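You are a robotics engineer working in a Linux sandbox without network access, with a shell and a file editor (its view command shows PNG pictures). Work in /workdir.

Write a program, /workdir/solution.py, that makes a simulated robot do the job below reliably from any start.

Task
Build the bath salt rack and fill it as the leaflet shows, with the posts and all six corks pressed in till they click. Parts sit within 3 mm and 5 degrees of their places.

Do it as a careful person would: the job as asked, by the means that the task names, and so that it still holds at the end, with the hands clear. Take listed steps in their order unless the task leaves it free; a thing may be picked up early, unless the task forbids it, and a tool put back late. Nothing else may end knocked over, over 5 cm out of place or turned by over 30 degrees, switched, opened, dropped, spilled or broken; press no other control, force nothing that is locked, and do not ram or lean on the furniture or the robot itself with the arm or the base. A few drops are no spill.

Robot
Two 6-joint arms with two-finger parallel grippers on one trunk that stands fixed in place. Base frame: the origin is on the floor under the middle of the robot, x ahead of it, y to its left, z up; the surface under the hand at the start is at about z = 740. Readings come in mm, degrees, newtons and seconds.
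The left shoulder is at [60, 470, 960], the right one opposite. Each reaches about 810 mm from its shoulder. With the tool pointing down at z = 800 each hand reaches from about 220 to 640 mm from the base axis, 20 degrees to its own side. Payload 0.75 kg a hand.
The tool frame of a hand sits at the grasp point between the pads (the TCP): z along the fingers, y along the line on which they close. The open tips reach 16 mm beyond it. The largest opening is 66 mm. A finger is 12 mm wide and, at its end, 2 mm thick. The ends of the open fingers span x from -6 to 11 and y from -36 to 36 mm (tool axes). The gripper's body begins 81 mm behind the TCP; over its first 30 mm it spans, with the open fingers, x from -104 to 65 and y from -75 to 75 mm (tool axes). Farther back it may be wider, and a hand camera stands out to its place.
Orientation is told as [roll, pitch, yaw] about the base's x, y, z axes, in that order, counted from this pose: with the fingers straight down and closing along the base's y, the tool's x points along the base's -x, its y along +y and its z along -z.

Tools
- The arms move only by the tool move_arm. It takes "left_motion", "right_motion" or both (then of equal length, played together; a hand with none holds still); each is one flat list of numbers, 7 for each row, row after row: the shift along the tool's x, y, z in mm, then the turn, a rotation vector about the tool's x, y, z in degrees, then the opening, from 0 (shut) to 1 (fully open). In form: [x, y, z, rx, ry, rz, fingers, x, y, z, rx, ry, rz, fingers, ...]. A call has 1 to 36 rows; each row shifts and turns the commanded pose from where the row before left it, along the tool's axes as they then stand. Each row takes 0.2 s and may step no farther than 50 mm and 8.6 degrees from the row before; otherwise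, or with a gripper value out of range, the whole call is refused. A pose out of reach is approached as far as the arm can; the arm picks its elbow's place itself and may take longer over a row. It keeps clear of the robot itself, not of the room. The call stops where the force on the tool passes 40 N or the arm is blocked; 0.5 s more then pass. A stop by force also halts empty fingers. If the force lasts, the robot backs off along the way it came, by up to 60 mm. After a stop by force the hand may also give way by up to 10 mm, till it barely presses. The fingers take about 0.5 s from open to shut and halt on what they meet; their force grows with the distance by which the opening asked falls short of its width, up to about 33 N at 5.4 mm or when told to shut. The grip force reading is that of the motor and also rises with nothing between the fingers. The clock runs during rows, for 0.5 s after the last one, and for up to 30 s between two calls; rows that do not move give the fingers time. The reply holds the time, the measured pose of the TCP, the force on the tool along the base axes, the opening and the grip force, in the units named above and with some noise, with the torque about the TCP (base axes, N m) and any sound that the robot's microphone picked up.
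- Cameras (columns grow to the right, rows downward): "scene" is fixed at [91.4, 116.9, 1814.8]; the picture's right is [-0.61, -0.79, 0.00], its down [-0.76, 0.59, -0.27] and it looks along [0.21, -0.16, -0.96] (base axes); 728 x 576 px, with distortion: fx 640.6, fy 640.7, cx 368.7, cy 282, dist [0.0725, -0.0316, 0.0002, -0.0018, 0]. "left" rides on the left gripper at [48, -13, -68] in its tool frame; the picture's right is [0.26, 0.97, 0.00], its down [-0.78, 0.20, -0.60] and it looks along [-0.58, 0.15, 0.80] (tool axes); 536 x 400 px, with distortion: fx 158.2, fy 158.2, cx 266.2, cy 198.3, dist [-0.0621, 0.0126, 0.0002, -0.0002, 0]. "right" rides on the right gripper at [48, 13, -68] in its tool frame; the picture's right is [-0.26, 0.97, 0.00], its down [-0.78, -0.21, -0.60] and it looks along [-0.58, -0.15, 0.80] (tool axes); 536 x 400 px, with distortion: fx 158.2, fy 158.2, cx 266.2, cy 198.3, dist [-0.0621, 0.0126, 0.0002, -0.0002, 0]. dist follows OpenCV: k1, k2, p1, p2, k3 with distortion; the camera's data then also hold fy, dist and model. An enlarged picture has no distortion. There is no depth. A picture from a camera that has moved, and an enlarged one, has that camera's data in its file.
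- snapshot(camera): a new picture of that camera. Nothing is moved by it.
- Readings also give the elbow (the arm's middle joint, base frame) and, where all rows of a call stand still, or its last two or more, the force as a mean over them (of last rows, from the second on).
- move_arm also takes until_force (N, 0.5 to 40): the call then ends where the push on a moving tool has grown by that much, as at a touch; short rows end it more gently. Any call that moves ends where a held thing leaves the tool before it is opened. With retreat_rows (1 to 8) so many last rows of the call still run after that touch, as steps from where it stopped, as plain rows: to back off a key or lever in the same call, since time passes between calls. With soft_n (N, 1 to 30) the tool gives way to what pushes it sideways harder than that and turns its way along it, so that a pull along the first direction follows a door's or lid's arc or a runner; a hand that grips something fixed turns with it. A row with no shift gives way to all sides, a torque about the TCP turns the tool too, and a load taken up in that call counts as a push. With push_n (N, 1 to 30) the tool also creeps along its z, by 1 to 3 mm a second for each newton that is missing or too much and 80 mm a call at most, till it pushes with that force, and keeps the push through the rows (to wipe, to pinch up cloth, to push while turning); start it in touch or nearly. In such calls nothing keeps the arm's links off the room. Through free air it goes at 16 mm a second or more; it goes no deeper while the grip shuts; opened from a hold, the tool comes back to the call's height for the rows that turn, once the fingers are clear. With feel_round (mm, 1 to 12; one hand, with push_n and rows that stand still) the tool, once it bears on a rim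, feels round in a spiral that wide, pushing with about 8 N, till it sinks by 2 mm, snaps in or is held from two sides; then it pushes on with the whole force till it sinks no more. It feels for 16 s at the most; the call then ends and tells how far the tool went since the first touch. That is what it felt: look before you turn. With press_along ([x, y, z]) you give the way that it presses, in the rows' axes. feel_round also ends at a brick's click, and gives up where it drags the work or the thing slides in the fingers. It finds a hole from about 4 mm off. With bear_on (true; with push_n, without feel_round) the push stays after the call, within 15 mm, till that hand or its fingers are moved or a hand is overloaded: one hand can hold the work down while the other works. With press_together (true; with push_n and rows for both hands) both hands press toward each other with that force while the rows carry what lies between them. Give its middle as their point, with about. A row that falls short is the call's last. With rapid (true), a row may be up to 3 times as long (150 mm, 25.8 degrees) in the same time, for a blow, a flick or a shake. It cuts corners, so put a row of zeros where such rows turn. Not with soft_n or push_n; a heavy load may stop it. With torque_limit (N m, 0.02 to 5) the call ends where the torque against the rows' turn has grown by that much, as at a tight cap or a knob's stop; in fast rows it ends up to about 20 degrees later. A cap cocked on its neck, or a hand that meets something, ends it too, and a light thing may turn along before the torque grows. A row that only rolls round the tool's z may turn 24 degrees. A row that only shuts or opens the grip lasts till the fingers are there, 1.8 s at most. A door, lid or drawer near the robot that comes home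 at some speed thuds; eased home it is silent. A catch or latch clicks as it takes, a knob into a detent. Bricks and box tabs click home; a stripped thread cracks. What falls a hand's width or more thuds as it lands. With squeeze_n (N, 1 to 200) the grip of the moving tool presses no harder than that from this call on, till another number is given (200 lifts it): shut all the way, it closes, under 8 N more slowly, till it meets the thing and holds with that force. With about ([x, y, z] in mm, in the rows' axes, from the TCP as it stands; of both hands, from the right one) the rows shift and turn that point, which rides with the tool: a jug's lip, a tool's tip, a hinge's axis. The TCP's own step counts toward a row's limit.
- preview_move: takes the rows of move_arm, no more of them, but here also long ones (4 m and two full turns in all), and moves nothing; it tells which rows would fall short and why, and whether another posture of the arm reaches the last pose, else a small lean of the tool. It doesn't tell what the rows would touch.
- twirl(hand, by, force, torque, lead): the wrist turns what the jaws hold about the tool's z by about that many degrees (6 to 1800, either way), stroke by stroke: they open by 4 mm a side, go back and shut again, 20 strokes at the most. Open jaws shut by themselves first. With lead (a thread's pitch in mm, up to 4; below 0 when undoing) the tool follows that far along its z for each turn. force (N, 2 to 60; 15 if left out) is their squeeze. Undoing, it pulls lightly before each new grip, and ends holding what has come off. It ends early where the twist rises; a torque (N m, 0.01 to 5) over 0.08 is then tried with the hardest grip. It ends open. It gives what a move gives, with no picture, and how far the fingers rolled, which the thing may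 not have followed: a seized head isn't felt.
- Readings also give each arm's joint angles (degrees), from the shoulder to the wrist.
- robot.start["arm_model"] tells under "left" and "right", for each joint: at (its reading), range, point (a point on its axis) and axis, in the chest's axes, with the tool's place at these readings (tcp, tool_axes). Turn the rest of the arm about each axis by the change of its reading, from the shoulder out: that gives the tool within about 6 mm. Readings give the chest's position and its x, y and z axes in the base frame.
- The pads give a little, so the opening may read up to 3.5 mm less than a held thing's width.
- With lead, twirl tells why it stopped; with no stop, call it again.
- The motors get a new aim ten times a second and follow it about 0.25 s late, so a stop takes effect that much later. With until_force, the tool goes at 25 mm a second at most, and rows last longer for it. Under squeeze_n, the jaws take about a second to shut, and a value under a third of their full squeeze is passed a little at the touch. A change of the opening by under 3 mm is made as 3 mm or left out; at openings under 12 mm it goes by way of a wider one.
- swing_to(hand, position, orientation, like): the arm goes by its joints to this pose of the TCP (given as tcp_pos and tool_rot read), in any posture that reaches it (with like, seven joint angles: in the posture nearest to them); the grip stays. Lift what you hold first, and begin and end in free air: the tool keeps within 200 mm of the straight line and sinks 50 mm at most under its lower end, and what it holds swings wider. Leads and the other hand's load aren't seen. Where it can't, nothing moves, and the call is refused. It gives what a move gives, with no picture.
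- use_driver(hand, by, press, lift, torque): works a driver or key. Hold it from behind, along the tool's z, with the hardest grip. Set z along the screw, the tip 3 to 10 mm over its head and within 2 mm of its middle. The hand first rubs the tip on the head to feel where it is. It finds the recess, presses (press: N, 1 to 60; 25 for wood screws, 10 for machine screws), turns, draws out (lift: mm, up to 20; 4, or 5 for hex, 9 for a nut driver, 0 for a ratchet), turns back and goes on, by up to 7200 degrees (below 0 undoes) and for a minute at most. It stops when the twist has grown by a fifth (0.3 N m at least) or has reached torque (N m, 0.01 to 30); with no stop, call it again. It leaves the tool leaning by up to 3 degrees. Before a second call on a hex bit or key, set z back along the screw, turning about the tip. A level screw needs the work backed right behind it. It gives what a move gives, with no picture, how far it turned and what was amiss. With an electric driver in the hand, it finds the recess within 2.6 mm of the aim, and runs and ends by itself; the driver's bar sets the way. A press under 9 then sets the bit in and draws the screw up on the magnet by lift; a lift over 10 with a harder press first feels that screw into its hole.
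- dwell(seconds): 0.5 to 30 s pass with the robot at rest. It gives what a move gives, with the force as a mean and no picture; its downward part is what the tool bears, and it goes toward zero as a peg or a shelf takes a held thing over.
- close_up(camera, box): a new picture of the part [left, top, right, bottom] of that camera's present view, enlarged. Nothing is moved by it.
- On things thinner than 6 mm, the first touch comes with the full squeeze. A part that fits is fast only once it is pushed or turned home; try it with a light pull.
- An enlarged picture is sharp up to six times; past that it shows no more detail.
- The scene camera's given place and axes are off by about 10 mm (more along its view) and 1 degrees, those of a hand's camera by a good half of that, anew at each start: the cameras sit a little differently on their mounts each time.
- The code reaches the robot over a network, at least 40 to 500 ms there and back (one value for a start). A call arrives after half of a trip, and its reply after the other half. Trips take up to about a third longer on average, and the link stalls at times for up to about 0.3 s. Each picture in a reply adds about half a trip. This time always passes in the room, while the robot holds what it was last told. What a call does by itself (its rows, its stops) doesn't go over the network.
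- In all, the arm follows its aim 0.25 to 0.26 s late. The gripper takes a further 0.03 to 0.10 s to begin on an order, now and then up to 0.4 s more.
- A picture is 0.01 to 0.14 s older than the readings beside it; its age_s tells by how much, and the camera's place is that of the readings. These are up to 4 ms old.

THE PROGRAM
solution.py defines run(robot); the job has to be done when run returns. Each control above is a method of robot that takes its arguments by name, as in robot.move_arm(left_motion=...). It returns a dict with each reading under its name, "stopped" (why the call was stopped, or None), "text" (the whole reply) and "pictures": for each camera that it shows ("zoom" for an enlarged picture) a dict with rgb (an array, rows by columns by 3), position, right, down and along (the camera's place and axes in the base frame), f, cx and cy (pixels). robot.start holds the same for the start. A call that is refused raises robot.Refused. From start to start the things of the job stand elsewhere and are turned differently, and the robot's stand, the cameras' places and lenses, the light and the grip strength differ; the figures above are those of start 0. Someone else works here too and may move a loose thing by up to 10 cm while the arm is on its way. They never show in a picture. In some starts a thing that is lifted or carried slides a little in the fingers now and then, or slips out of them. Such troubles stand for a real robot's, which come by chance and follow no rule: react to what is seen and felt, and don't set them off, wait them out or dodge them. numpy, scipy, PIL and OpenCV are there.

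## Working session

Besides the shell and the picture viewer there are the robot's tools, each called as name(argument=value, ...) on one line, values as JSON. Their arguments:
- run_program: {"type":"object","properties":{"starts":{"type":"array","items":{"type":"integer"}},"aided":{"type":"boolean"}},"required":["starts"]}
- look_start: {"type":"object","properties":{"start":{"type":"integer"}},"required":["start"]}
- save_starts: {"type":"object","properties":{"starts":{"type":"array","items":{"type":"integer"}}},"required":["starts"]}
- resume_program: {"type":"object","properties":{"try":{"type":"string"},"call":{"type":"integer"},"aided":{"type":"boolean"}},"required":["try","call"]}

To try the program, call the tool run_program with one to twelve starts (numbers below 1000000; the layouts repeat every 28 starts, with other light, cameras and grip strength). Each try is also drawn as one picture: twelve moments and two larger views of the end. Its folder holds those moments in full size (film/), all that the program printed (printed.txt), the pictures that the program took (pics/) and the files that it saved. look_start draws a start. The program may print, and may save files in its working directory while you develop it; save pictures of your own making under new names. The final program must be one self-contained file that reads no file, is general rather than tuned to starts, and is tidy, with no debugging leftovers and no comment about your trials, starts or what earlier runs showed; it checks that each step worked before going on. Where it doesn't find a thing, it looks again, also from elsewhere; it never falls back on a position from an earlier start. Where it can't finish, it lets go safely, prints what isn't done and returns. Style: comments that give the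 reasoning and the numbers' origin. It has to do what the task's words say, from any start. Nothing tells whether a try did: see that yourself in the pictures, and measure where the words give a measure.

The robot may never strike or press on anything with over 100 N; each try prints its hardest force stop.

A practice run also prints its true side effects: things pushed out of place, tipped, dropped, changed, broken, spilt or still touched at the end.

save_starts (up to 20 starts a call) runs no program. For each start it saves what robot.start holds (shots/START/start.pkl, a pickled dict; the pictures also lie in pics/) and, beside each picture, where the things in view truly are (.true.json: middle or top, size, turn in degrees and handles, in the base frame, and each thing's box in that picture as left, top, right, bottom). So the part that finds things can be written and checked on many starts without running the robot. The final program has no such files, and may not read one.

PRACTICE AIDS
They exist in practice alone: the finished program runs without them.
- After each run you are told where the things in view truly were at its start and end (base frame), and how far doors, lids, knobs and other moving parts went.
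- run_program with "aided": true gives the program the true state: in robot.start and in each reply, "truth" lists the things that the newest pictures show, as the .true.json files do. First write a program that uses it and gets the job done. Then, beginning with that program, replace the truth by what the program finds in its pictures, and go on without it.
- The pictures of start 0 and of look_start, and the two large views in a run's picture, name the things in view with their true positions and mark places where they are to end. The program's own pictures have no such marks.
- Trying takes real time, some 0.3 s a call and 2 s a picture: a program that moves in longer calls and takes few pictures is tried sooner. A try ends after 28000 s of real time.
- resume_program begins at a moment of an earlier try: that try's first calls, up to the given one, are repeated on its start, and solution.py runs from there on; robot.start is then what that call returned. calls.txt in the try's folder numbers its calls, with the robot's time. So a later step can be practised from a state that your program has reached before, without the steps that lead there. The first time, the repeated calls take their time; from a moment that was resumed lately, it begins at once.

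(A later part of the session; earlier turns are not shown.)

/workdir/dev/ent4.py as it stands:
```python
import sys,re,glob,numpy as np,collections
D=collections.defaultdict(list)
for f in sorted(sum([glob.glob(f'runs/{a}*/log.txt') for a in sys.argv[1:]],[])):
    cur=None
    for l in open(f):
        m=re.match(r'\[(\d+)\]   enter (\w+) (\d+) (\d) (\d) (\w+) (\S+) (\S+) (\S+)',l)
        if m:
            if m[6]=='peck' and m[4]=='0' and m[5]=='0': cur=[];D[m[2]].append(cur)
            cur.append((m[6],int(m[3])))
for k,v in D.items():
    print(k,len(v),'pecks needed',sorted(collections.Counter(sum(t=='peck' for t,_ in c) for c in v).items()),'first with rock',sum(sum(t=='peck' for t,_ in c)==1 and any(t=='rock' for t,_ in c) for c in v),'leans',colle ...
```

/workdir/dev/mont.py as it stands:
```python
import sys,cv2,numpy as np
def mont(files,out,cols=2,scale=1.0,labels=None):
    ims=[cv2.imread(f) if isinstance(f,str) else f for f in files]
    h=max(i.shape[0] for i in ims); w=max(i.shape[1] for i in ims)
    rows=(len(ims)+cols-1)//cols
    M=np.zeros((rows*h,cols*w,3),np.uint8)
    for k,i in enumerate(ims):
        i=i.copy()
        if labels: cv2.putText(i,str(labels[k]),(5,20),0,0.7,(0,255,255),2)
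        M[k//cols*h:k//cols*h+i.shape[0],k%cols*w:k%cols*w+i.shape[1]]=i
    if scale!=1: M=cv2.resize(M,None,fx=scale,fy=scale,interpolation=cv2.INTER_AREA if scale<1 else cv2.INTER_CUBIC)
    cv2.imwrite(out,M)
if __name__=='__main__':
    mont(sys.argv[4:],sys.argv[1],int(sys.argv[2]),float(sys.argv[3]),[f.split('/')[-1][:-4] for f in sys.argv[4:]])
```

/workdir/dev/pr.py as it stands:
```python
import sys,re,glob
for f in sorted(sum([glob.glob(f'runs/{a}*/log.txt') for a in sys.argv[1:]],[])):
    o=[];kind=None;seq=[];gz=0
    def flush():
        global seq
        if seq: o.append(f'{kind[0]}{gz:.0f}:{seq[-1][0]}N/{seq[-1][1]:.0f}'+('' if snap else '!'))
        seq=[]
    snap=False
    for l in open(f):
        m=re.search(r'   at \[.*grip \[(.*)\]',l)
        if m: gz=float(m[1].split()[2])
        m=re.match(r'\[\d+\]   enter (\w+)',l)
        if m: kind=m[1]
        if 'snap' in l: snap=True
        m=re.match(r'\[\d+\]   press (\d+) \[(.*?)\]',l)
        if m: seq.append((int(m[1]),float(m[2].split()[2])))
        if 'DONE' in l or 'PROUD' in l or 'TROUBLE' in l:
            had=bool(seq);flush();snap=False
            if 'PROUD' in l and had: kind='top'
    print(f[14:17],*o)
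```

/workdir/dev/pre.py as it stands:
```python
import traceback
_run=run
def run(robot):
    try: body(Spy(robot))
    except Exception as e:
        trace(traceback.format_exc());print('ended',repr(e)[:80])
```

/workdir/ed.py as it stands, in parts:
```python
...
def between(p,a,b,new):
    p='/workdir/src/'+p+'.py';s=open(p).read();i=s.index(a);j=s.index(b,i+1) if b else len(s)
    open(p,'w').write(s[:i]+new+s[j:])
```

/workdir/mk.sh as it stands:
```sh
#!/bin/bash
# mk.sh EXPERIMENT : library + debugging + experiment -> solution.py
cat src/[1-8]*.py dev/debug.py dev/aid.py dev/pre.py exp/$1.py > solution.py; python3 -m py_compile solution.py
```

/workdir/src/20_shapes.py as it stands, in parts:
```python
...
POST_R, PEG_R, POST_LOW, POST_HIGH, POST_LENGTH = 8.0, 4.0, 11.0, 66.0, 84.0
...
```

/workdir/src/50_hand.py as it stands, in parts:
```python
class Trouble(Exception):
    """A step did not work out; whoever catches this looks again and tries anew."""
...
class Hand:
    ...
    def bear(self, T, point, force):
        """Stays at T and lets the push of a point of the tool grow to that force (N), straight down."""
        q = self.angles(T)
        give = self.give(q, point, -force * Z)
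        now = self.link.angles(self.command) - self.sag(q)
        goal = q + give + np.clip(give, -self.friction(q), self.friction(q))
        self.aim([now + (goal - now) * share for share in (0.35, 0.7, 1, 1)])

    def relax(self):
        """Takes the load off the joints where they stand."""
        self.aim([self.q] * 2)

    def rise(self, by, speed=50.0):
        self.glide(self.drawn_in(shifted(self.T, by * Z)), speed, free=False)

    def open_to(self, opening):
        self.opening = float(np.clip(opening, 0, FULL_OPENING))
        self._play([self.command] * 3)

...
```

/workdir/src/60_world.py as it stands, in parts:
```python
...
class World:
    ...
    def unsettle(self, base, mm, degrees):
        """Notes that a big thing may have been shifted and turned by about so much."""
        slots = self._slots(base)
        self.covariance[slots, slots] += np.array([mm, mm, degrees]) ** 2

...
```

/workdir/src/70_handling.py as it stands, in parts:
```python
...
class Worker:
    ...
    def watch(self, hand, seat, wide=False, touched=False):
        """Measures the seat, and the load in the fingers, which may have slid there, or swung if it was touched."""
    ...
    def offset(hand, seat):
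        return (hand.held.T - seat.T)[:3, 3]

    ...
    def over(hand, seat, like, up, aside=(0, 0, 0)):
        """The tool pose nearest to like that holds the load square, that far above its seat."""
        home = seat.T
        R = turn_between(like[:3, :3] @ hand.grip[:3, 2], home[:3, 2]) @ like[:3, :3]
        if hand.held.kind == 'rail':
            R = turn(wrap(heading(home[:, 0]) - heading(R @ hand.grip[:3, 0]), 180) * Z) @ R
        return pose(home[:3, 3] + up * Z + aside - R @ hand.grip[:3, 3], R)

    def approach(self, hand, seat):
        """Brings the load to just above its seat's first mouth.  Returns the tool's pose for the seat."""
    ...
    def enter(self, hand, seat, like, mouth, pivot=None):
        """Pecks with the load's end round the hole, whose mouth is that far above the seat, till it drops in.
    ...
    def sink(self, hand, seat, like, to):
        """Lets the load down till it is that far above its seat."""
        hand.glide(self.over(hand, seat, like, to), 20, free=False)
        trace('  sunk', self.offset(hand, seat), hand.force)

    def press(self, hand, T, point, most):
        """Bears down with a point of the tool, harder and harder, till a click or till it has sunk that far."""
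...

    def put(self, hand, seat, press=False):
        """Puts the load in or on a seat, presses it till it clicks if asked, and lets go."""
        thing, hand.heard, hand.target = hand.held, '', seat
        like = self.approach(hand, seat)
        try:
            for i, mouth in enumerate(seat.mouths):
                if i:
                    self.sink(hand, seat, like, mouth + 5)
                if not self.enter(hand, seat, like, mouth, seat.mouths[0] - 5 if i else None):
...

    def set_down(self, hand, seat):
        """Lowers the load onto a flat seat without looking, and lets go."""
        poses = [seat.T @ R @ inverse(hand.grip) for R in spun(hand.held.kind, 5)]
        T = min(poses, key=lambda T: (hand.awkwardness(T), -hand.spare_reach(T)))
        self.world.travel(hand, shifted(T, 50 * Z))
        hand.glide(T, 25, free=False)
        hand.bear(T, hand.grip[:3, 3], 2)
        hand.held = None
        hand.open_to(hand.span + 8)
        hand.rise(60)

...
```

```bash
cd /workdir && cat ed.py && python3 - <<'EOF'
from ed import *
between('70_handling','''    def put(self, hand, seat, press=False):''','''    def set_down(self''','''    def send_home(self, hand, seat, like, press):
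        """The last bit of the way.  If the arm stops here the load stays, since drawing it out could lift the rack."""
        try:
            self.sink(hand, seat, like, min(2, self.offset(hand, seat)[2]) if press else 0)
            if press:
                self.press(hand, self.over(hand, seat, like, 0), hand.grip[:3, 3], 3)
            elif self.offset(hand, seat)[2] > 0.5:
                hand.bear(self.over(hand, seat, like, 0), hand.grip[:3, 3], 2)
                hand.relax()
        except Trouble as trouble:
            print(f'While lowering the {hand.held.name}: {trouble}.')

    def put(self, hand, seat, press=False):
        """Puts the load in or on a seat, presses it till it clicks if asked, and lets go."""
        thing, hand.heard, hand.target = hand.held, '', seat
        like = self.approach(hand, seat)
        try:
            for i, mouth in enumerate(seat.mouths):
                if i:
                    self.sink(hand, seat, like, mouth + 5)
                if not self.enter(hand, seat, like, mouth, seat.mouths[0] - 5 if i else None):
                    raise Trouble(f'the {thing.name} does not find its hole')
            self.send_home(hand, seat, like, press)
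            # A post that missed its hole has slid up in the fingers, and would fall over if it were let go.
            if press and thing.kind == 'post' and 'snap' not in hand.heard:
                self.watch(hand, seat, touched=True)
                if self.offset(hand, seat)[2] > POST_LOW / 2:
                    raise Trouble('the post stands beside its hole')
        except Trouble:
            self.world.unsettle(seat.base, 2.0, 1.0)
            hand.rise(seat.hover - self.offset(hand, seat)[2], 30)
            raise
        hand.held, thing.T, thing.on, seat.part = None, seat.T, seat.base, thing
        seat.clicked = 'snap' in hand.heard
        self.world.unsettle(seat.base, 1.5, 0.6)
        hand.open_to(hand.span + 8)
        hand.rise(45)

''')
EOF
grep -n "def set_down" -A3 src/70_handling.py; grep -n "class Seat" -A32 src/*.py | cut -d- -f3- ; ./mk.sh full; python3 -c "
for l in (8,24,25,10,2,5,12,15,16,17,22,3): print(l, 140+l)"
```

```text
def sub(p,old,new,n=1):
    p='/workdir/src/'+p+'.py' if '/' not in p else p
    s=open(p).read();assert s.count(old)>=1,(p,old[:60]);assert n!=1 or s.count(old)==1,(p,'many',old[:60])
    open(p,'w').write(s.replace(old,new))
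def between(p,a,b,new):
    p='/workdir/src/'+p+'.py';s=open(p).read();i=s.index(a);j=s.index(b,i+1) if b else len(s)
    open(p,'w').write(s[:i]+new+s[j:])
310:    def set_down(self, hand, seat):
311-        """Lowers the load onto a flat seat without looking, and lets go."""
312-        poses = [seat.T @ R @ inverse(hand.grip) for R in spun(hand.held.kind, 5)]
313-        T = min(poses, key=lambda T: (hand.awkwardness(T), -hand.spare_reach(T)))
src/20_shapes.py:188:class Seat:
    """A place on a big thing.  mouths: how far above it a part is when its end meets each hole on its way."""

    def __init__(self, base, local, mouths=(), tube=None, cost=0.0):
        self.base, self.local, self.mouths, self.tube, self.cost = base, local, mouths, tube, cost
        self.hover = max(mouths, default=5) + 20            # the height from which it is looked at
        self.part, self.clicked, self.done = None, False, False

    @property
    def T(self):
        if self.tube:                           # a cork goes where its tube's rim is, which has some play
            return pose(self.tube.at(0, 0, TUBE_LENGTH - PLUG_LENGTH), self.base.T[:3, :3])
        return self.base.T @ self.local


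8 148
24 164
25 165
10 150
2 142
5 145
12 152
15 155
16 156
17 157
22 162
3 143
```

run_program(starts=[148,164,165,150,142,145,152,155,156,157,162,143])

```text
start 148: the program ran to its end; ended at 1354 s after 559 calls; force stops 0; side effects: none; picture: runs/037_start148/film.png
truly, at the start (base frame, mm): salt rack foot middle [549.0, -40.0, 750.0], turned -88.0 degrees; rack rail middle [587.0, -355.0, 764.0], turned -90.0 degrees; salt tube middle [558.0, 246.0, 802.0], turned -89.0 degrees; salt tube middle [470.0, 164.0, 802.0], turned -89.0 degrees; salt tube middle [466.0, 324.0, 802.0], turned -89.0 degrees; salt tube middle [560.0, 166.0, 802.0], turned -89.0 degrees; salt tube middle [468.0, 244.0, 802.0], turned -89.0 degrees; salt tube middle [556.0, 326.0, 802.0], turned -89.0 degrees; rack post middle [450.0, -445.0, 792.0], turned -90.0 degrees; rack post middle [510.0, -445.0, 792.0], turned -90.0 degrees; tube cork middle [409.0, -284.0, 752.0], turned -55.0 degrees; tube cork middle [407.0, -438.0, 752.0], turned -108.0 degrees; tube cork middle [414.0, -191.0, 752.0], turned -112.0 degrees; tube cork middle [510.0, -255.0, 762.0], turned -90.0 degrees; tube cork middle [636.0, -330.0, 752.0], turned 175.0 degrees; tube cork middle [554.0, -406.0, 760.0], turned 90.0 degrees
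truly, at the end (base frame, mm): salt rack foot middle [427.0, -39.0, 750.0], turned -91.0 degrees; rack rail middle [426.0, -39.0, 820.0], turned -91.0 degrees; salt tube middle [429.0, 51.0, 807.0], turned 170.0 degrees; salt tube middle [427.0, 15.0, 807.0], turned -139.0 degrees; salt tube middle [427.0, -20.0, 807.0], turned -148.0 degrees; salt tube middle [426.0, -56.0, 808.0], turned -167.0 degrees; salt tube middle [425.0, -92.0, 807.0], turned -76.0 degrees; salt tube middle [425.0, -129.0, 808.0], turned -57.0 degrees; rack post middle [429.0, 81.0, 791.0], turned -111.0 degrees; rack post middle [424.0, -159.0, 791.0], turned -85.0 degrees; tube cork middle [427.0, 15.0, 864.0], turned -170.0 degrees; tube cork middle [426.0, -56.0, 864.0], turned 143.0 degrees; tube cork middle [425.0, -92.0, 864.0], turned 172.0 degrees; tube cork middle [429.0, 51.0, 864.0], turned -130.0 degrees; tube cork middle [426.0, -20.0, 864.0], turned -43.0 degrees; tube cork middle [425.0, -129.0, 864.0], turned -88.0 degrees
The rack is built and filled.

start 164: the program ran to its end; ended at 1040 s after 473 calls; force stops 0; side effects: none; picture: runs/037_start164/film.png
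truly, at the start (base frame, mm): salt rack foot middle [540.0, -60.0, 750.0], turned -90.0 degrees; rack rail middle [587.0, -355.0, 764.0], turned -90.0 degrees; salt tube middle [565.0, 218.0, 802.0], turned -90.0 degrees; salt tube middle [475.0, 138.0, 802.0], turned -90.0 degrees; salt tube middle [475.0, 298.0, 802.0], turned -90.0 degrees; salt tube middle [565.0, 138.0, 802.0], turned -90.0 degrees; salt tube middle [475.0, 218.0, 802.0], turned -90.0 degrees; salt tube middle [565.0, 298.0, 802.0], turned -90.0 degrees; rack post middle [450.0, -445.0, 792.0], turned -90.0 degrees; rack post middle [510.0, -445.0, 792.0], turned -90.0 degrees; tube cork middle [480.0, -253.0, 762.0], turned -120.0 degrees; tube cork middle [406.0, -315.0, 752.0], turned 88.0 degrees; tube cork middle [450.0, -375.0, 762.0], turned -90.0 degrees; tube cork middle [409.0, -197.0, 752.0], turned 146.0 degrees; tube cork middle [510.0, -315.0, 762.0], turned -90.0 degrees; tube cork middle [510.0, -375.0, 762.0], turned -90.0 degrees
truly, at the end (base frame, mm): salt rack foot middle [418.0, -61.0, 750.0], turned -92.0 degrees; rack rail middle [418.0, -61.0, 820.0], turned -92.0 degrees; salt tube middle [421.0, 29.0, 807.0], turned 174.0 degrees; salt tube middle [421.0, -6.0, 807.0], turned -136.0 degrees; salt tube middle [418.0, -44.0, 807.0], turned -167.0 degrees; salt tube middle [418.0, -79.0, 807.0], turned -93.0 degrees; salt tube middle [416.0, -115.0, 807.0], turned 160.0 degrees; salt tube middle [417.0, -151.0, 807.0], turned 162.0 degrees; rack post middle [422.0, 59.0, 791.0], turned 24.0 degrees; rack post middle [415.0, -181.0, 791.0], turned -75.0 degrees; tube cork middle [421.0, 29.0, 864.0], turned -52.0 degrees; tube cork middle [421.0, -6.0, 864.0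], turned 29.0 degrees; tube cork middle [418.0, -79.0, 864.0], turned 23.0 degrees; tube cork middle [417.0, -151.0, 864.0], turned 138.0 degrees; tube cork middle [418.0, -44.0, 864.0], turned -46.0 degrees; tube cork middle [416.0, -115.0, 864.0], turned 39.0 degrees
The rack is built and filled.

start 165: the program ran to its end; ended at 1067 s after 533 calls; force stops 0; side effects: none; picture: runs/037_start165/film.png
truly, at the start (base frame, mm): salt rack foot middle [544.0, -52.0, 750.0], turned -100.0 degrees; rack rail middle [587.0, -355.0, 764.0], turned -90.0 degrees; salt tube middle [553.0, 237.0, 802.0], turned -88.0 degrees; salt tube middle [467.0, 153.0, 802.0], turned -88.0 degrees; salt tube middle [460.0, 313.0, 802.0], turned -88.0 degrees; salt tube middle [557.0, 157.0, 802.0], turned -88.0 degrees; salt tube middle [463.0, 233.0, 802.0], turned -88.0 degrees; salt tube middle [550.0, 316.0, 802.0], turned -88.0 degrees; rack post middle [450.0, -445.0, 792.0], turned -90.0 degrees; rack post middle [510.0, -445.0, 792.0], turned -90.0 degrees; tube cork middle [450.0, -255.0, 762.0], turned -90.0 degrees; tube cork middle [410.0, -406.0, 752.0], turned 135.0 degrees; tube cork middle [510.0, -254.0, 762.0], turned -11.0 degrees; tube cork middle [423.0, -199.0, 752.0], turned -34.0 degrees; tube cork middle [404.0, -320.0, 752.0], turned -110.0 degrees; tube cork middle [510.0, -375.0, 762.0], turned -90.0 degrees
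truly, at the end (base frame, mm): salt rack foot middle [418.0, -45.0, 750.0], turned -89.0 degrees; rack rail middle [418.0, -45.0, 820.0], turned -89.0 degrees; salt tube middle [418.0, 45.0, 807.0], turned -167.0 degrees; salt tube middle [417.0, 8.0, 807.0], turned -132.0 degrees; salt tube middle [419.0, -27.0, 807.0], turned 166.0 degrees; salt tube middle [419.0, -63.0, 807.0], turned -164.0 degrees; salt tube middle [420.0, -99.0, 808.0], turned -70.0 degrees; salt tube middle [419.0, -135.0, 807.0], turned -59.0 degrees; rack post middle [417.0, 75.0, 791.0], turned 9.0 degrees; rack post middle [420.0, -165.0, 791.0], turned -72.0 degrees; tube cork middle [418.0, 45.0, 864.0], turned -158.0 degrees; tube cork middle [420.0, -99.0, 864.0], turned 65.0 degrees; tube cork middle [417.0, 8.0, 864.0], turned 48.0 degrees; tube cork middle [419.0, -135.0, 864.0], turned 25.0 degrees; tube cork middle [419.0, -27.0, 864.0], turned -164.0 degrees; tube cork middle [419.0, -63.0, 864.0], turned -124.0 degrees
The rack is built and filled.

start 150: the program ran to its end; ended at 1221 s after 613 calls; force stops 0; side effects: none; picture: runs/037_start150/film.png
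truly, at the start (base frame, mm): salt rack foot middle [496.0, -62.0, 750.0], turned -91.0 degrees; rack rail middle [537.0, -355.0, 764.0], turned -90.0 degrees; salt tube middle [491.0, 217.0, 802.0], turned -90.0 degrees; salt tube middle [401.0, 138.0, 802.0], turned -90.0 degrees; salt tube middle [402.0, 298.0, 802.0], turned -90.0 degrees; salt tube middle [491.0, 137.0, 802.0], turned -90.0 degrees; salt tube middle [401.0, 218.0, 802.0], turned -90.0 degrees; salt tube middle [492.0, 297.0, 802.0], turned -90.0 degrees; rack post middle [400.0, -445.0, 792.0], turned -90.0 degrees; rack post middle [460.0, -445.0, 792.0], turned -90.0 degrees; tube cork middle [360.0, -190.0, 753.0], turned 5.0 degrees; tube cork middle [356.0, -355.0, 752.0], turned -165.0 degrees; tube cork middle [429.0, -359.0, 761.0], turned -96.0 degrees; tube cork middle [586.0, -318.0, 752.0], turned 82.0 degrees; tube cork middle [410.0, -208.0, 752.0], turned 76.0 degrees; tube cork middle [489.0, -360.0, 761.0], turned -89.0 degrees
truly, at the end (base frame, mm): salt rack foot middle [378.0, -63.0, 750.0], turned -91.0 degrees; rack rail middle [378.0, -64.0, 820.0], turned 90.0 degrees; salt tube middle [379.0, 27.0, 807.0], turned -177.0 degrees; salt tube middle [379.0, -9.0, 807.0], turned 164.0 degrees; salt tube middle [379.0, -45.0, 807.0], turned 180.0 degrees; salt tube middle [377.0, -81.0, 807.0], turned -165.0 degrees; salt tube middle [378.0, -117.0, 807.0], turned -72.0 degrees; salt tube middle [378.0, -153.0, 807.0], turned -64.0 degrees; rack post middle [379.0, 57.0, 791.0], turned 18.0 degrees; rack post middle [377.0, -183.0, 791.0], turned -58.0 degrees; tube cork middle [378.0, -117.0, 864.0], turned -145.0 degrees; tube cork middle [379.0, -9.0, 864.0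], turned 128.0 degrees; tube cork middle [379.0, -45.0, 864.0], turned -2.0 degrees; tube cork middle [379.0, 27.0, 864.0], turned 157.0 degrees; tube cork middle [378.0, -153.0, 864.0], turned 28.0 degrees; tube cork middle [377.0, -81.0, 864.0], turned -12.0 degrees
The rack is built and filled.

start 142: the program ran to its end; ended at 1219 s after 613 calls; force stops 0; side effects: none; picture: runs/037_start142/film.png
truly, at the start (base frame, mm): salt rack foot middle [366.0, -118.0, 750.0], turned -91.0 degrees; rack rail middle [437.0, -405.0, 764.0], turned -90.0 degrees; salt tube middle [399.0, 169.0, 802.0], turned -92.0 degrees; salt tube middle [306.0, 93.0, 802.0], turned -92.0 degrees; salt tube middle [312.0, 252.0, 802.0], turned -92.0 degrees; salt tube middle [396.0, 89.0, 802.0], turned -92.0 degrees; salt tube middle [309.0, 173.0, 802.0], turned -92.0 degrees; salt tube middle [402.0, 249.0, 802.0], turned -92.0 degrees; rack post middle [300.0, -495.0, 792.0], turned -90.0 degrees; rack post middle [360.0, -495.0, 792.0], turned -90.0 degrees; tube cork middle [290.0, -255.0, 752.0], turned 39.0 degrees; tube cork middle [257.0, -342.0, 752.0], turned 125.0 degrees; tube cork middle [300.0, -425.0, 762.0], turned -90.0 degrees; tube cork middle [360.0, -305.0, 762.0], turned -90.0 degrees; tube cork middle [403.0, -355.0, 760.0], turned -92.0 degrees; tube cork middle [259.0, -471.0, 752.0], turned -40.0 degrees
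truly, at the end (base frame, mm): salt rack foot middle [268.0, -113.0, 750.0], turned -90.0 degrees; rack rail middle [267.0, -113.0, 820.0], turned -90.0 degrees; salt tube middle [268.0, -23.0, 808.0], turned -178.0 degrees; salt tube middle [268.0, -60.0, 807.0], turned 167.0 degrees; salt tube middle [268.0, -95.0, 807.0], turned -167.0 degrees; salt tube middle [268.0, -132.0, 807.0], turned -171.0 degrees; salt tube middle [268.0, -167.0, 808.0], turned 170.0 degrees; salt tube middle [267.0, -203.0, 807.0], turned 131.0 degrees; rack post middle [268.0, 7.0, 791.0], turned -16.0 degrees; rack post middle [268.0, -233.0, 791.0], turned -36.0 degrees; tube cork middle [268.0, -167.0, 864.0], turned -38.0 degrees; tube cork middle [268.0, -60.0, 864.0], turned 90.0 degrees; tube cork middle [268.0, -95.0, 864.0], turned -164.0 degrees; tube cork middle [268.0, -23.0, 864.0], turned 0.0 degrees; tube cork middle [267.0, -203.0, 864.0], turned 5.0 degrees; tube cork middle [268.0, -132.0, 864.0], turned 66.0 degrees
The rack is built and filled.

start 145: the program ran to its end; ended at 924 s after 480 calls; force stops 0; side effects: none; picture: runs/037_start145/film.png
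truly, at the start (base frame, mm): salt rack foot middle [513.0, -114.0, 750.0], turned -85.0 degrees; rack rail middle [537.0, -405.0, 764.0], turned -90.0 degrees; salt tube middle [499.0, 173.0, 802.0], turned -93.0 degrees; salt tube middle [406.0, 97.0, 802.0], turned -93.0 degrees; salt tube middle [413.0, 257.0, 802.0], turned -93.0 degrees; salt tube middle [496.0, 93.0, 802.0], turned -93.0 degrees; salt tube middle [409.0, 177.0, 802.0], turned -93.0 degrees; salt tube middle [503.0, 253.0, 802.0], turned -93.0 degrees; rack post middle [400.0, -495.0, 792.0], turned -90.0 degrees; rack post middle [460.0, -495.0, 792.0], turned -90.0 degrees; tube cork middle [400.0, -305.0, 762.0], turned -90.0 degrees; tube cork middle [393.0, -243.0, 752.0], turned -121.0 degrees; tube cork middle [355.0, -362.0, 752.0], turned -160.0 degrees; tube cork middle [460.0, -305.0, 762.0], turned -90.0 degrees; tube cork middle [460.0, -365.0, 762.0], turned -90.0 degrees; tube cork middle [359.0, -440.0, 752.0], turned -51.0 degrees
truly, at the end (base frame, mm): salt rack foot middle [370.0, -102.0, 750.0], turned -91.0 degrees; rack rail middle [369.0, -102.0, 820.0], turned -91.0 degrees; salt tube middle [371.0, -12.0, 807.0], turned 174.0 degrees; salt tube middle [371.0, -48.0, 807.0], turned -149.0 degrees; salt tube middle [370.0, -84.0, 807.0], turned -73.0 degrees; salt tube middle [369.0, -119.0, 807.0], turned -166.0 degrees; salt tube middle [368.0, -155.0, 808.0], turned -46.0 degrees; salt tube middle [368.0, -191.0, 808.0], turned -47.0 degrees; rack post middle [372.0, 18.0, 791.0], turned -17.0 degrees; rack post middle [368.0, -222.0, 791.0], turned -51.0 degrees; tube cork middle [371.0, -12.0, 864.0], turned -2.0 degrees; tube cork middle [368.0, -191.0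, 864.0], turned -110.0 degrees; tube cork middle [370.0, -84.0, 864.0], turned 143.0 degrees; tube cork middle [371.0, -48.0, 864.0], turned -138.0 degrees; tube cork middle [369.0, -119.0, 864.0], turned -47.0 degrees; tube cork middle [368.0, -155.0, 864.0], turned -102.0 degrees
The rack is built and filled.

start 152: the program ran to its end; ended at 993 s after 508 calls; force stops 0; side effects: none; picture: runs/037_start152/film.png
truly, at the start (base frame, mm): salt rack foot middle [554.0, 38.0, 750.0], turned -94.0 degrees; rack rail middle [587.0, -255.0, 764.0], turned -90.0 degrees; salt tube middle [565.0, 335.0, 802.0], turned -90.0 degrees; salt tube middle [475.0, 255.0, 802.0], turned -90.0 degrees; salt tube middle [475.0, 415.0, 802.0], turned -90.0 degrees; salt tube middle [565.0, 255.0, 802.0], turned -90.0 degrees; salt tube middle [475.0, 335.0, 802.0], turned -90.0 degrees; salt tube middle [565.0, 415.0, 802.0], turned -90.0 degrees; rack post middle [450.0, -345.0, 792.0], turned -90.0 degrees; rack post middle [510.0, -345.0, 792.0], turned -90.0 degrees; tube cork middle [510.0, -155.0, 762.0], turned 93.0 degrees; tube cork middle [481.0, -259.0, 761.0], turned -107.0 degrees; tube cork middle [409.0, -328.0, 752.0], turned 164.0 degrees; tube cork middle [466.0, -105.0, 752.0], turned -118.0 degrees; tube cork middle [510.0, -215.0, 762.0], turned -90.0 degrees; tube cork middle [409.0, -188.0, 752.0], turned 171.0 degrees
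truly, at the end (base frame, mm): salt rack foot middle [420.0, 22.0, 750.0], turned -90.0 degrees; rack rail middle [419.0, 21.0, 820.0], turned -90.0 degrees; salt tube middle [419.0, 112.0, 807.0], turned -167.0 degrees; salt tube middle [419.0, 75.0, 807.0], turned -170.0 degrees; salt tube middle [420.0, 40.0, 807.0], turned 153.0 degrees; salt tube middle [420.0, 4.0, 807.0], turned -175.0 degrees; salt tube middle [419.0, -32.0, 807.0], turned -178.0 degrees; salt tube middle [420.0, -68.0, 808.0], turned -87.0 degrees; rack post middle [420.0, 142.0, 791.0], turned -126.0 degrees; rack post middle [419.0, -98.0, 791.0], turned -89.0 degrees; tube cork middle [419.0, 112.0, 864.0], turned 36.0 degrees; tube cork middle [420.0, 4.0, 864.0], turned 2.0 degrees; tube cork middle [419.0, -32.0, 864.0], turned 92.0 degrees; tube cork middle [420.0, -68.0, 864.0], turned -146.0 degrees; tube cork middle [420.0, 40.0, 864.0], turned -96.0 degrees; tube cork middle [419.0, 75.0, 864.0], turned -106.0 degrees
The rack is built and filled.

start 155: the program ran to its end; ended at 1221 s after 585 calls; force stops 0; side effects: none; picture: runs/037_start155/film.png
truly, at the start (base frame, mm): salt rack foot middle [442.0, 98.0, 750.0], turned 65.0 degrees; rack rail middle [537.0, -205.0, 764.0], turned -90.0 degrees; salt tube middle [498.0, 406.0, 802.0], turned -89.0 degrees; salt tube middle [409.0, 325.0, 802.0], turned -89.0 degrees; salt tube middle [407.0, 485.0, 802.0], turned -89.0 degrees; salt tube middle [499.0, 326.0, 802.0], turned -89.0 degrees; salt tube middle [408.0, 405.0, 802.0], turned -89.0 degrees; salt tube middle [497.0, 486.0, 802.0], turned -89.0 degrees; rack post middle [400.0, -295.0, 792.0], turned -90.0 degrees; rack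 post middle [460.0, -295.0, 792.0], turned -90.0 degrees; tube cork middle [400.0, -105.0, 762.0], turned -90.0 degrees; tube cork middle [358.0, -136.0, 752.0], turned -179.0 degrees; tube cork middle [400.0, -225.0, 762.0], turned -90.0 degrees; tube cork middle [358.0, -277.0, 752.0], turned -158.0 degrees; tube cork middle [356.0, -78.0, 752.0], turned -108.0 degrees; tube cork middle [460.0, -225.0, 762.0], turned -90.0 degrees
truly, at the end (base frame, mm): salt rack foot middle [366.0, 71.0, 750.0], turned 90.0 degrees; rack rail middle [366.0, 70.0, 820.0], turned -90.0 degrees; salt tube middle [367.0, -19.0, 808.0], turned 128.0 degrees; salt tube middle [367.0, 17.0, 807.0], turned 108.0 degrees; salt tube middle [367.0, 53.0, 807.0], turned 86.0 degrees; salt tube middle [366.0, 89.0, 807.0], turned 167.0 degrees; salt tube middle [365.0, 125.0, 807.0], turned 105.0 degrees; salt tube middle [366.0, 161.0, 807.0], turned 105.0 degrees; rack post middle [365.0, 191.0, 791.0], turned -154.0 degrees; rack post middle [367.0, -49.0, 791.0], turned 164.0 degrees; tube cork middle [367.0, 53.0, 864.0], turned 170.0 degrees; tube cork middle [367.0, 17.0, 864.0], turned 115.0 degrees; tube cork middle [367.0, -19.0, 864.0], turned -31.0 degrees; tube cork middle [366.0, 89.0, 864.0], turned 165.0 degrees; salt tube board middle [453.0, 405.0, 757.0], turned -89.0 degrees
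The rack is built and filled.

start 156: the program ran to its end; ended at 1051 s after 465 calls; force stops 0; side effects: none; picture: runs/037_start156/film.png
truly, at the start (base frame, mm): salt rack foot middle [449.0, -114.0, 750.0], turned 81.0 degrees; rack rail middle [537.0, -405.0, 764.0], turned -90.0 degrees; salt tube middle [515.0, 185.0, 802.0], turned -90.0 degrees; salt tube middle [425.0, 105.0, 802.0], turned -90.0 degrees; salt tube middle [425.0, 265.0, 802.0], turned -90.0 degrees; salt tube middle [515.0, 105.0, 802.0], turned -90.0 degrees; salt tube middle [425.0, 185.0, 802.0], turned -90.0 degrees; salt tube middle [515.0, 265.0, 802.0], turned -90.0 degrees; rack post middle [400.0, -495.0, 792.0], turned -90.0 degrees; rack post middle [460.0, -495.0, 792.0], turned -90.0 degrees; tube cork middle [400.0, -305.0, 762.0], turned -90.0 degrees; tube cork middle [358.0, -375.0, 752.0], turned -157.0 degrees; tube cork middle [400.0, -425.0, 762.0], turned -90.0 degrees; tube cork middle [460.0, -305.0, 762.0], turned -90.0 degrees; tube cork middle [460.0, -365.0, 762.0], turned -90.0 degrees; tube cork middle [354.0, -465.0, 752.0], turned -130.0 degrees
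truly, at the end (base frame, mm): salt rack foot middle [372.0, -99.0, 750.0], turned 88.0 degrees; rack rail middle [372.0, -100.0, 820.0], turned -91.0 degrees; salt tube middle [370.0, -189.0, 808.0], turned 141.0 degrees; salt tube middle [371.0, -154.0, 807.0], turned -169.0 degrees; salt tube middle [371.0, -118.0, 807.0], turned -168.0 degrees; salt tube middle [372.0, -81.0, 807.0], turned -148.0 degrees; salt tube middle [373.0, -45.0, 807.0], turned -139.0 degrees; salt tube middle [375.0, -9.0, 807.0], turned -136.0 degrees; rack post middle [375.0, 21.0, 791.0], turned -152.0 degrees; rack post middle [369.0, -219.0, 791.0], turned -172.0 degrees; tube cork middle [375.0, -9.0, 864.0], turned 164.0 degrees; tube cork middle [371.0, -118.0, 864.0], turned 110.0 degrees; tube cork middle [371.0, -154.0, 864.0], turned -147.0 degrees; tube cork middle [373.0, -45.0, 864.0], turned 11.0 degrees; tube cork middle [372.0, -81.0, 864.0], turned -9.0 degrees; tube cork middle [370.0, -189.0, 864.0], turned 173.0 degrees
The rack is built and filled.

start 157: the program ran to its end; ended at 918 s after 475 calls; force stops 0; side effects: none; picture: runs/037_start157/film.png
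truly, at the start (base frame, mm): salt rack foot middle [483.0, 32.0, 750.0], turned -86.0 degrees; rack rail middle [537.0, -255.0, 764.0], turned -90.0 degrees; salt tube middle [503.0, 317.0, 802.0], turned -90.0 degrees; salt tube middle [413.0, 237.0, 802.0], turned -90.0 degrees; salt tube middle [413.0, 397.0, 802.0], turned -90.0 degrees; salt tube middle [503.0, 237.0, 802.0], turned -90.0 degrees; salt tube middle [413.0, 317.0, 802.0], turned -90.0 degrees; salt tube middle [503.0, 397.0, 802.0], turned -90.0 degrees; rack post middle [400.0, -345.0, 792.0], turned -90.0 degrees; rack post middle [460.0, -345.0, 792.0], turned -90.0 degrees; tube cork middle [360.0, -317.0, 752.0], turned -180.0 degrees; tube cork middle [381.0, -106.0, 752.0], turned 126.0 degrees; tube cork middle [400.0, -275.0, 762.0], turned -90.0 degrees; tube cork middle [356.0, -269.0, 752.0], turned -151.0 degrees; tube cork middle [429.0, -179.0, 761.0], turned 15.0 degrees; tube cork middle [460.0, -275.0, 762.0], turned -90.0 degrees
truly, at the end (base frame, mm): salt rack foot middle [370.0, 23.0, 750.0], turned -90.0 degrees; rack rail middle [370.0, 23.0, 820.0], turned -90.0 degrees; salt tube middle [371.0, 113.0, 807.0], turned 139.0 degrees; salt tube middle [371.0, 78.0, 807.0], turned 165.0 degrees; salt tube middle [371.0, 42.0, 807.0], turned 154.0 degrees; salt tube middle [370.0, 4.0, 807.0], turned 164.0 degrees; salt tube middle [371.0, -30.0, 808.0], turned 165.0 degrees; salt tube middle [370.0, -67.0, 807.0], turned 159.0 degrees; rack post middle [370.0, 143.0, 791.0], turned 30.0 degrees; rack post middle [370.0, -97.0, 791.0], turned -89.0 degrees; tube cork middle [371.0, -30.0, 864.0], turned 101.0 degrees; tube cork middle [370.0, -67.0, 864.0], turned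 19.0 degrees; tube cork middle [370.0, 4.0, 864.0], turned 10.0 degrees; tube cork middle [371.0, 78.0, 864.0], turned -62.0 degrees; tube cork middle [371.0, 113.0, 864.0], turned 75.0 degrees; tube cork middle [370.0, 42.0, 864.0], turned -25.0 degrees
The rack is built and filled.

start 162: the program ran to its end; ended at 1161 s after 525 calls; force stops 0; side effects: none; picture: runs/037_start162/film.png
truly, at the start (base frame, mm): salt rack foot middle [492.0, -68.0, 750.0], turned -88.0 degrees; rack rail middle [537.0, -355.0, 764.0], turned -90.0 degrees; salt tube middle [504.0, 236.0, 802.0], turned -91.0 degrees; salt tube middle [413.0, 158.0, 802.0], turned -91.0 degrees; salt tube middle [416.0, 318.0, 802.0], turned -91.0 degrees; salt tube middle [503.0, 156.0, 802.0], turned -91.0 degrees; salt tube middle [414.0, 238.0, 802.0], turned -91.0 degrees; salt tube middle [506.0, 316.0, 802.0], turned -91.0 degrees; rack post middle [400.0, -445.0, 792.0], turned -90.0 degrees; rack post middle [460.0, -445.0, 792.0], turned -90.0 degrees; tube cork middle [407.0, -173.0, 752.0], turned -120.0 degrees; tube cork middle [400.0, -315.0, 762.0], turned -90.0 degrees; tube cork middle [460.0, -255.0, 762.0], turned 42.0 degrees; tube cork middle [354.0, -318.0, 752.0], turned -100.0 degrees; tube cork middle [460.0, -315.0, 762.0], turned -90.0 degrees; tube cork middle [357.0, -414.0, 752.0], turned 71.0 degrees
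truly, at the end (base frame, mm): salt rack foot middle [378.0, -41.0, 750.0], turned -91.0 degrees; rack rail middle [377.0, -41.0, 820.0], turned -91.0 degrees; salt tube middle [379.0, 49.0, 807.0], turned -168.0 degrees; salt tube middle [379.0, 13.0, 807.0], turned 179.0 degrees; salt tube middle [378.0, -23.0, 807.0], turned 150.0 degrees; salt tube middle [378.0, -58.0, 807.0], turned -169.0 degrees; salt tube middle [376.0, -95.0, 807.0], turned -167.0 degrees; salt tube middle [377.0, -130.0, 808.0], turned 162.0 degrees; rack post middle [380.0, 79.0, 791.0], turned 31.0 degrees; rack post middle [375.0, -161.0, 791.0], turned -59.0 degrees; tube cork middle [376.0, -130.0, 864.0], turned 157.0 degrees; tube cork middle [379.0, 13.0, 864.0], turned 20.0 degrees; tube cork middle [379.0, 49.0, 864.0], turned -25.0 degrees; tube cork middle [378.0, -58.0, 864.0], turned -173.0 degrees; tube cork middle [378.0, -23.0, 864.0], turned -21.0 degrees; tube cork middle [376.0, -95.0, 864.0], turned -49.0 degrees
The rack is built and filled.

start 143: the program ran to its end; ended at 1067 s after 535 calls; force stops 0; side effects: none; picture: runs/037_start143/film.png
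truly, at the start (base frame, mm): salt rack foot middle [376.0, -10.0, 750.0], turned 89.0 degrees; rack rail middle [437.0, -305.0, 764.0], turned -90.0 degrees; salt tube middle [322.0, 192.0, 802.0], turned -87.0 degrees; salt tube middle [314.0, 352.0, 802.0], turned -87.0 degrees; salt tube middle [412.0, 197.0, 802.0], turned -87.0 degrees; salt tube middle [318.0, 272.0, 802.0], turned -87.0 degrees; salt tube middle [404.0, 357.0, 802.0], turned -87.0 degrees; rack post middle [300.0, -395.0, 792.0], turned -90.0 degrees; rack post middle [360.0, -395.0, 792.0], turned -90.0 degrees; tube cork middle [300.0, -205.0, 762.0], turned -90.0 degrees; tube cork middle [242.0, -327.0, 753.0], turned 88.0 degrees; tube cork middle [280.0, -145.0, 752.0], turned 37.0 degrees; tube cork middle [389.0, -253.0, 761.0], turned 1.0 degrees; tube cork middle [256.0, -232.0, 752.0], turned 66.0 degrees; tube cork middle [360.0, -325.0, 762.0], turned -90.0 degrees; cork and rail board middle [370.0, -305.0, 751.0], turned -90.0 degrees
truly, at the end (base frame, mm): salt rack foot middle [277.0, -19.0, 750.0], turned 90.0 degrees; rack rail middle [276.0, -20.0, 820.0], turned -90.0 degrees; salt tube middle [276.0, -109.0, 807.0], turned -165.0 degrees; salt tube middle [277.0, -73.0, 808.0], turned -141.0 degrees; salt tube middle [276.0, -37.0, 807.0], turned 124.0 degrees; salt tube middle [277.0, -1.0, 807.0], turned 165.0 degrees; salt tube middle [277.0, 35.0, 807.0], turned 153.0 degrees; salt tube middle [277.0, 71.0, 807.0], turned 103.0 degrees; rack post middle [277.0, 101.0, 791.0], turned 20.0 degrees; rack post middle [276.0, -139.0, 791.0], turned 91.0 degrees; tube cork middle [277.0, 71.0, 864.0], turned 174.0 degrees; tube cork middle [276.0, -109.0,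 864.0], turned 128.0 degrees; tube cork middle [277.0, -73.0, 864.0], turned -178.0 degrees; tube cork middle [277.0, -1.0, 864.0], turned 103.0 degrees; tube cork middle [277.0, 35.0, 864.0], turned -23.0 degrees; tube cork middle [276.0, -37.0, 864.0], turned -150.0 degrees
The rack is built and filled.
```

View /workdir/runs/037_start155/film.png

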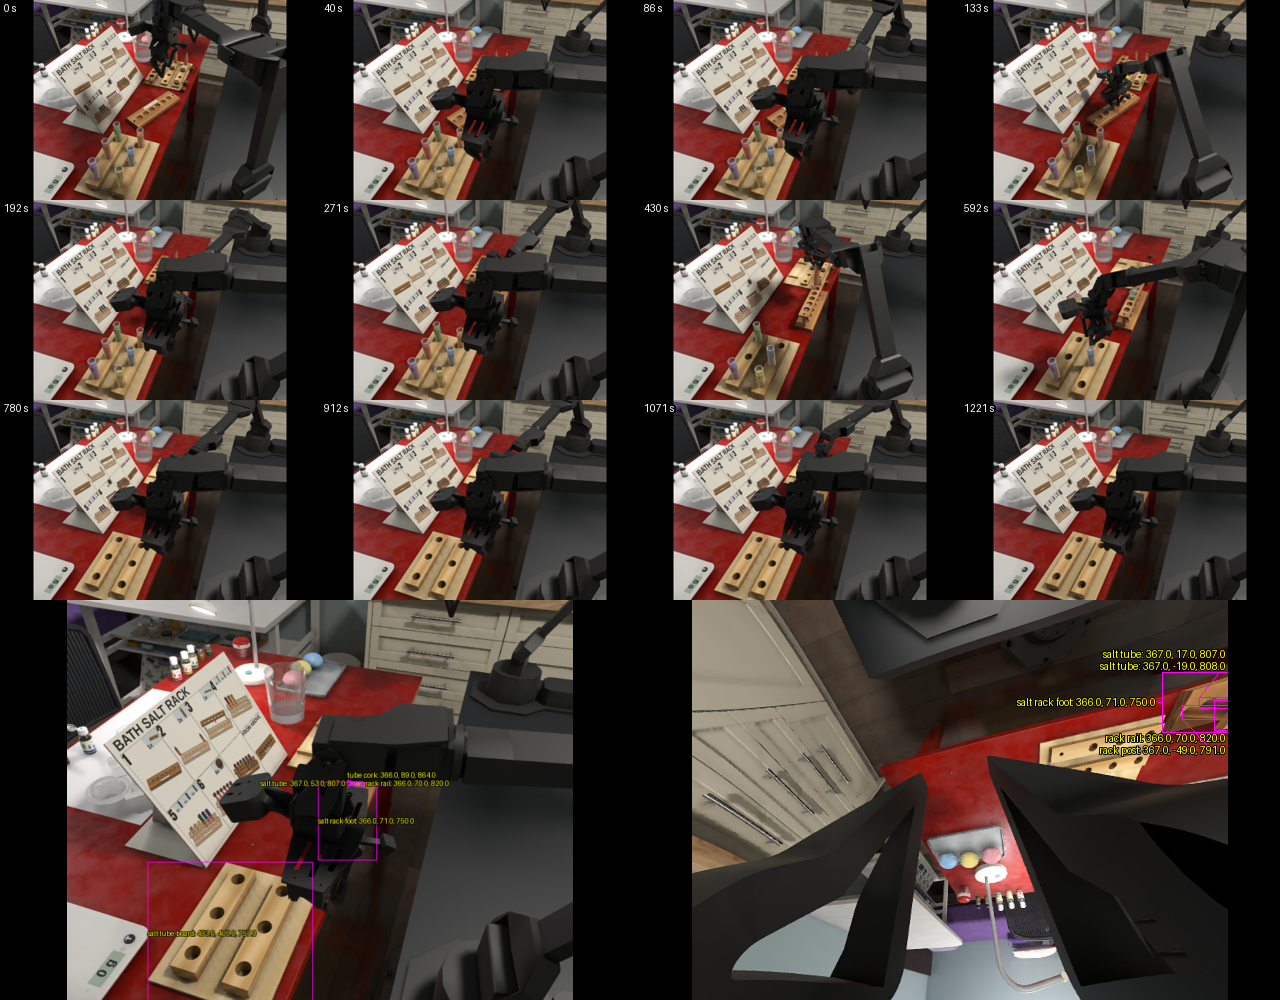

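```bash
cd /workdir; for d in runs/037_*; do echo "== $d"; grep -E "TROUBLE|DROPPED|ROBOT: stop" $d/log.txt | cut -c1-150; done; python3 dev/pr.py 037; python3 dev/ent4.py 037 | tail -20
```

```text
== runs/037_start142
[396] TROUBLE the cork is not where it was
== runs/037_start143
== runs/037_start145
== runs/037_start148
[46] TROUBLE the cork is not where it was
[269] TROUBLE the left hand rests on something
[310] TROUBLE the left hand rests on something
== runs/037_start150
[100] TROUBLE the right hand rests on something
== runs/037_start152
[399] TROUBLE the cork is not where it was
[409] TROUBLE the cork is not where it was
[417] TROUBLE the cork is not where it was
== runs/037_start155
[481] TROUBLE the cork is not where it was
== runs/037_start156
[147] TROUBLE the left hand rests on something
== runs/037_start157
== runs/037_start162
== runs/037_start164
== runs/037_start165
142 p45:10N/0 p44:10N/-2 c21:19N/-2 c23:16N/-6! t23:16N/-1 c25:16N/-2 c23:19N/-3 c21:19N/-5! t21:13N/-2 c24:7N/-4! t24:19N/0
143 p46:10N/0 p46:10N/-1 c23:16N/-2 c23:19N/-4 c24:16N/-2 c23:19N/-4 c23:10N/-3! t23:19N/-2 c19:7N/-0
145 p46:7N/-0 p44:10N/-1 c25:16N/-2 c25:16N/-2 c22:13N/-2 c23:16N/-3 c22:16N/-3 c24:16N/-1
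148 p46:10N/0 p47:10N/-0 c24:13N/-1 c22:16N/-1 c21:10N/0 c24:19N/-8 c22:16N/-3 c21:7N/-1
150 p45:10N/-1 p46:10N/-0 c23:16N/-2 c23:16N/-4! t23:13N/-0 c24:19N/-7! t24:16N/-2 c23:19N/-4 c22:16N/-3! t22:16N/-1 c24:19N/-5! t24:16N/-3
152 p44:10N/-0 p46:10N/-1 c24:16N/-1 c22:16N/-2 c24:13N/-2 c22:16N/-2 c23:16N/-3 c23:16N/-2
155 p44:10N/0 p46:10N/0 c22:16N/-4! t22:13N/-1 c20:16N/-1 c22:16N/-5 c22:19N/-6! t22:13N/0 c20:16N/-2 c21:19N/-2
156 p46:10N/-0 p45:13N/-0 c24:16N/-2 c24:19N/-2 c24:16N/-2 c22:16N/-3 c22:16N/-0 c23:13N/-2
157 p46:10N/0 p46:10N/-0 c23:16N/-1 c21:19N/-5 c22:16N/-1 c24:16N/-1 c22:16N/-3 c21:19N/-3
162 p46:13N/-0 p46:10N/-1 c22:13N/-4! t22:16N/-1 c22:16N/-2 c22:22N/-6 c22:16N/-2 c22:19N/-7 c24:10N/-12
164 p45:10N/-1 p45:10N/-0 c23:16N/-1 c23:16N/-2 c25:16N/-4 c24:19N/-3 c24:16N/-2 c24:16N/-5
165 p45:10N/-1 p45:10N/-1 c23:16N/-3 c25:19N/-4 c23:16N/-2 c24:16N/-2 c22:13N/-3 c24:16N/-5! t24:19N/-3
post 24 pecks needed [(1, 20), (2, 1), (4, 3)] first with rock 8 leans Counter({14: 18, 11: 4, 8: 2})
rail 12 pecks needed [(1, 10), (2, 1), (3, 1)] first with rock 0 leans Counter({0: 12})
tube 144 pecks needed [(1, 140), (2, 3), (3, 1)] first with rock 0 leans Counter({0: 144})
cork 72 pecks needed [(1, 68), (2, 3), (4, 1)] first with rock 4 leans Counter({14: 69, 11: 3})
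```

```bash
cd /workdir && ls runs/037_start155/v | tail -4; python3 dev/mont.py /tmp/m.png 2 0.8 $(ls runs/037_start155/v/* | tail -2); ./L 037_start148 263 270 170;  ./L 037_start148 305 311 170; ./L 037_start150 94 101 170; ./L 037_start156 141 148 170
```

```text
0565_89_tube.jpg
0569_90_foot.jpg
0569_91_cork.jpg
0569_92_tube.jpg
[265]     rival 0.78 0.44 139.0
[265]     rival 0.78 0.28 407.45
[265]   locate left foot 0.78 215 [ 0.1  0.1 -0.1 -0.1  0.   0.1] [1.4 1.3 1.2 0.3 0.3 0.3]
[265]   refine purple tube 0.7 207 [ 0.7 -0.1 -0.4 -0.3  0.1  0. ] [0.4 0.4 0.1 0.3 0.3 0.5]
[265]   at [ 4.7 -2.7 99.5] [-0.5  0.3 57.3] grip [ 0.  -0.3 90.1]
[266]     settle [-3.8  1.1 -5.6] [ 0.3  0.7 -0.5] [ 0.1 -0.3  0.3 -0.2 -0.4  0.2]
[267]     settle [-3.5 -0.  -3.7] [ 0.1  0.2 -0.4] [ 0.  -0.4  0.8 -0.2 -0.7  0.1]
[268]     settle [-1.7  3.  -6.5] [ 0.6  0.4 -0.1] [ 0.  -0.4  1.3 -0.2 -0.8  0.2]
[269] TROUBLE the left hand rests on something
[269] CHECKPOINT trouble
[270]  travel left [ 427.4 -123.2  942.7] 0.0 (0, 40) 10 [-54.1  50.6  43.5 -20.8  46.8  32.2] 3.29
[306]     rival 0.86 0.58 413.62
[306]     rival 0.86 0.4 800.65
[306]   locate left foot 0.86 536 [ 0.5  1.   0.4 -0.3  0.2  0.1] [1.2 1.2 1.1 0.3 0.3 0.3]
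[306]   refine blue tube 0.63 205 [ 0.1  0.  -0.1 -0.3 -0.3 -0. ] [0.3 0.4 0.1 0.2 0.2 0.5]
[306]   at [ 5.5 -1.1 95.8] [-0.7 -0.  57.3] grip [-0.  -0.4 90.2]
[307]     settle [-4.4  1.4 -4.2] [ 0.4  0.5 -0.5] [ 0.2 -0.4  0.5 -0.2 -0.3  0.5]
[308]     settle [-2.4 -0.3 -3.7] [-0.   0.2 -0. ] [ 0.1 -0.5  1.  -0.3 -0.7  0.5]
[309]     settle [-2.5  1.6 -3.7] [ 0.4  0.4 -0.1] [ 0.1 -0.4  1.2 -0.4 -0.6  0.5]
[310] TROUBLE the left hand rests on something
[310] CHECKPOINT trouble
[311]  travel left [427.1 -87.6 943.3] 0.0 (0, 0) 2 [-55.8  46.4  46.7  -2.9  54.    7.2] 0.48
[94]     rival 0.99 0.76 447.79
[94]     rival 0.99 0.72 456.98
[94]   locate right foot 0.99 466 [ 0.5 -0.5 -0.7 -0.1  0.   0. ] [1.5 1.5 1.1 0.3 0.3 0.3]
[95]     settle [-4.1 -0.8 -2.9] [0.1 0.3 0.2] [-0.1 -0.4  0.6 -0.4 -0.5  0.2]
[96]     settle [-3.7  0.1 -2.5] [-0.2  0.2  0.3] [ 0.  -0.5  1.1 -0.4 -0.7  0.2]
[97]     settle [ 0.8 -1.9 -3.6] [-0.4  0.5  0.2] [-0.1 -0.2  0.7 -0.3 -0.4 -0.1]
[98]     settle [-3.9 -4.3 -4. ] [-0.5  0.4 -0.3] [-0.1 -0.5  1.2 -0.3 -0.7  0.1]
[99]     settle [-4.2 -0.2 -7.5] [-0.5  0.6 -0. ] [ 0.  -0.2  1.3 -0.3 -0.7  0.2]
[100] TROUBLE the right hand rests on something
[100] CHECKPOINT trouble
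[100] FOOT [491.  -62.2] -0.32 [373.5 -61.7] 869.73 696.24 [350.1 150.6 154.  122.3 154.6 349.3] [350.4 150.7 155.  198.4 170.9 354.2] 0
[100]  travel right [490.8 -62.2 816.4] 0.0 (0, 0) 2 [ 46.6  56.6  45.6 -11.1  71.5  49.5] None
[141]  travel left [511.2 184.4 904.6] 0.0 (0, 0) 16 [-43.8  27.4  92.7  50.5  49.  -94.5] None
[143]   locate left tube board 0.68 409 [ 0.4  1.  -0.4  0.4  0.4  0.2] [1.8 1.7 1.3 0.3 0.3 0.4]
[143]   refine red tube 0.67 104 [-0.1 -0.   0.   0.  -0.1 -0. ] [0.4 0.3 0.3 0.2 0.3 1. ]
[144]     settle [ -1.4   6.8 -10.7] [0.5 1.1 0.8] [-0.3  0.5 -0.1  0.1  0.4 -0.3]
[145]     settle [ -2.2   5.7 -10.7] [0.6 1.3 0.5] [-0.1  0.9  0.2 -0.2  0.3 -0.2]
[146]     settle [ -2.3   4.2 -10. ] [-0.   0.9  1.1] [ 0.   1.3  0.4 -0.4  0.3 -0.7]
[147] TROUBLE the left hand rests on something
[147] CHECKPOINT trouble
```

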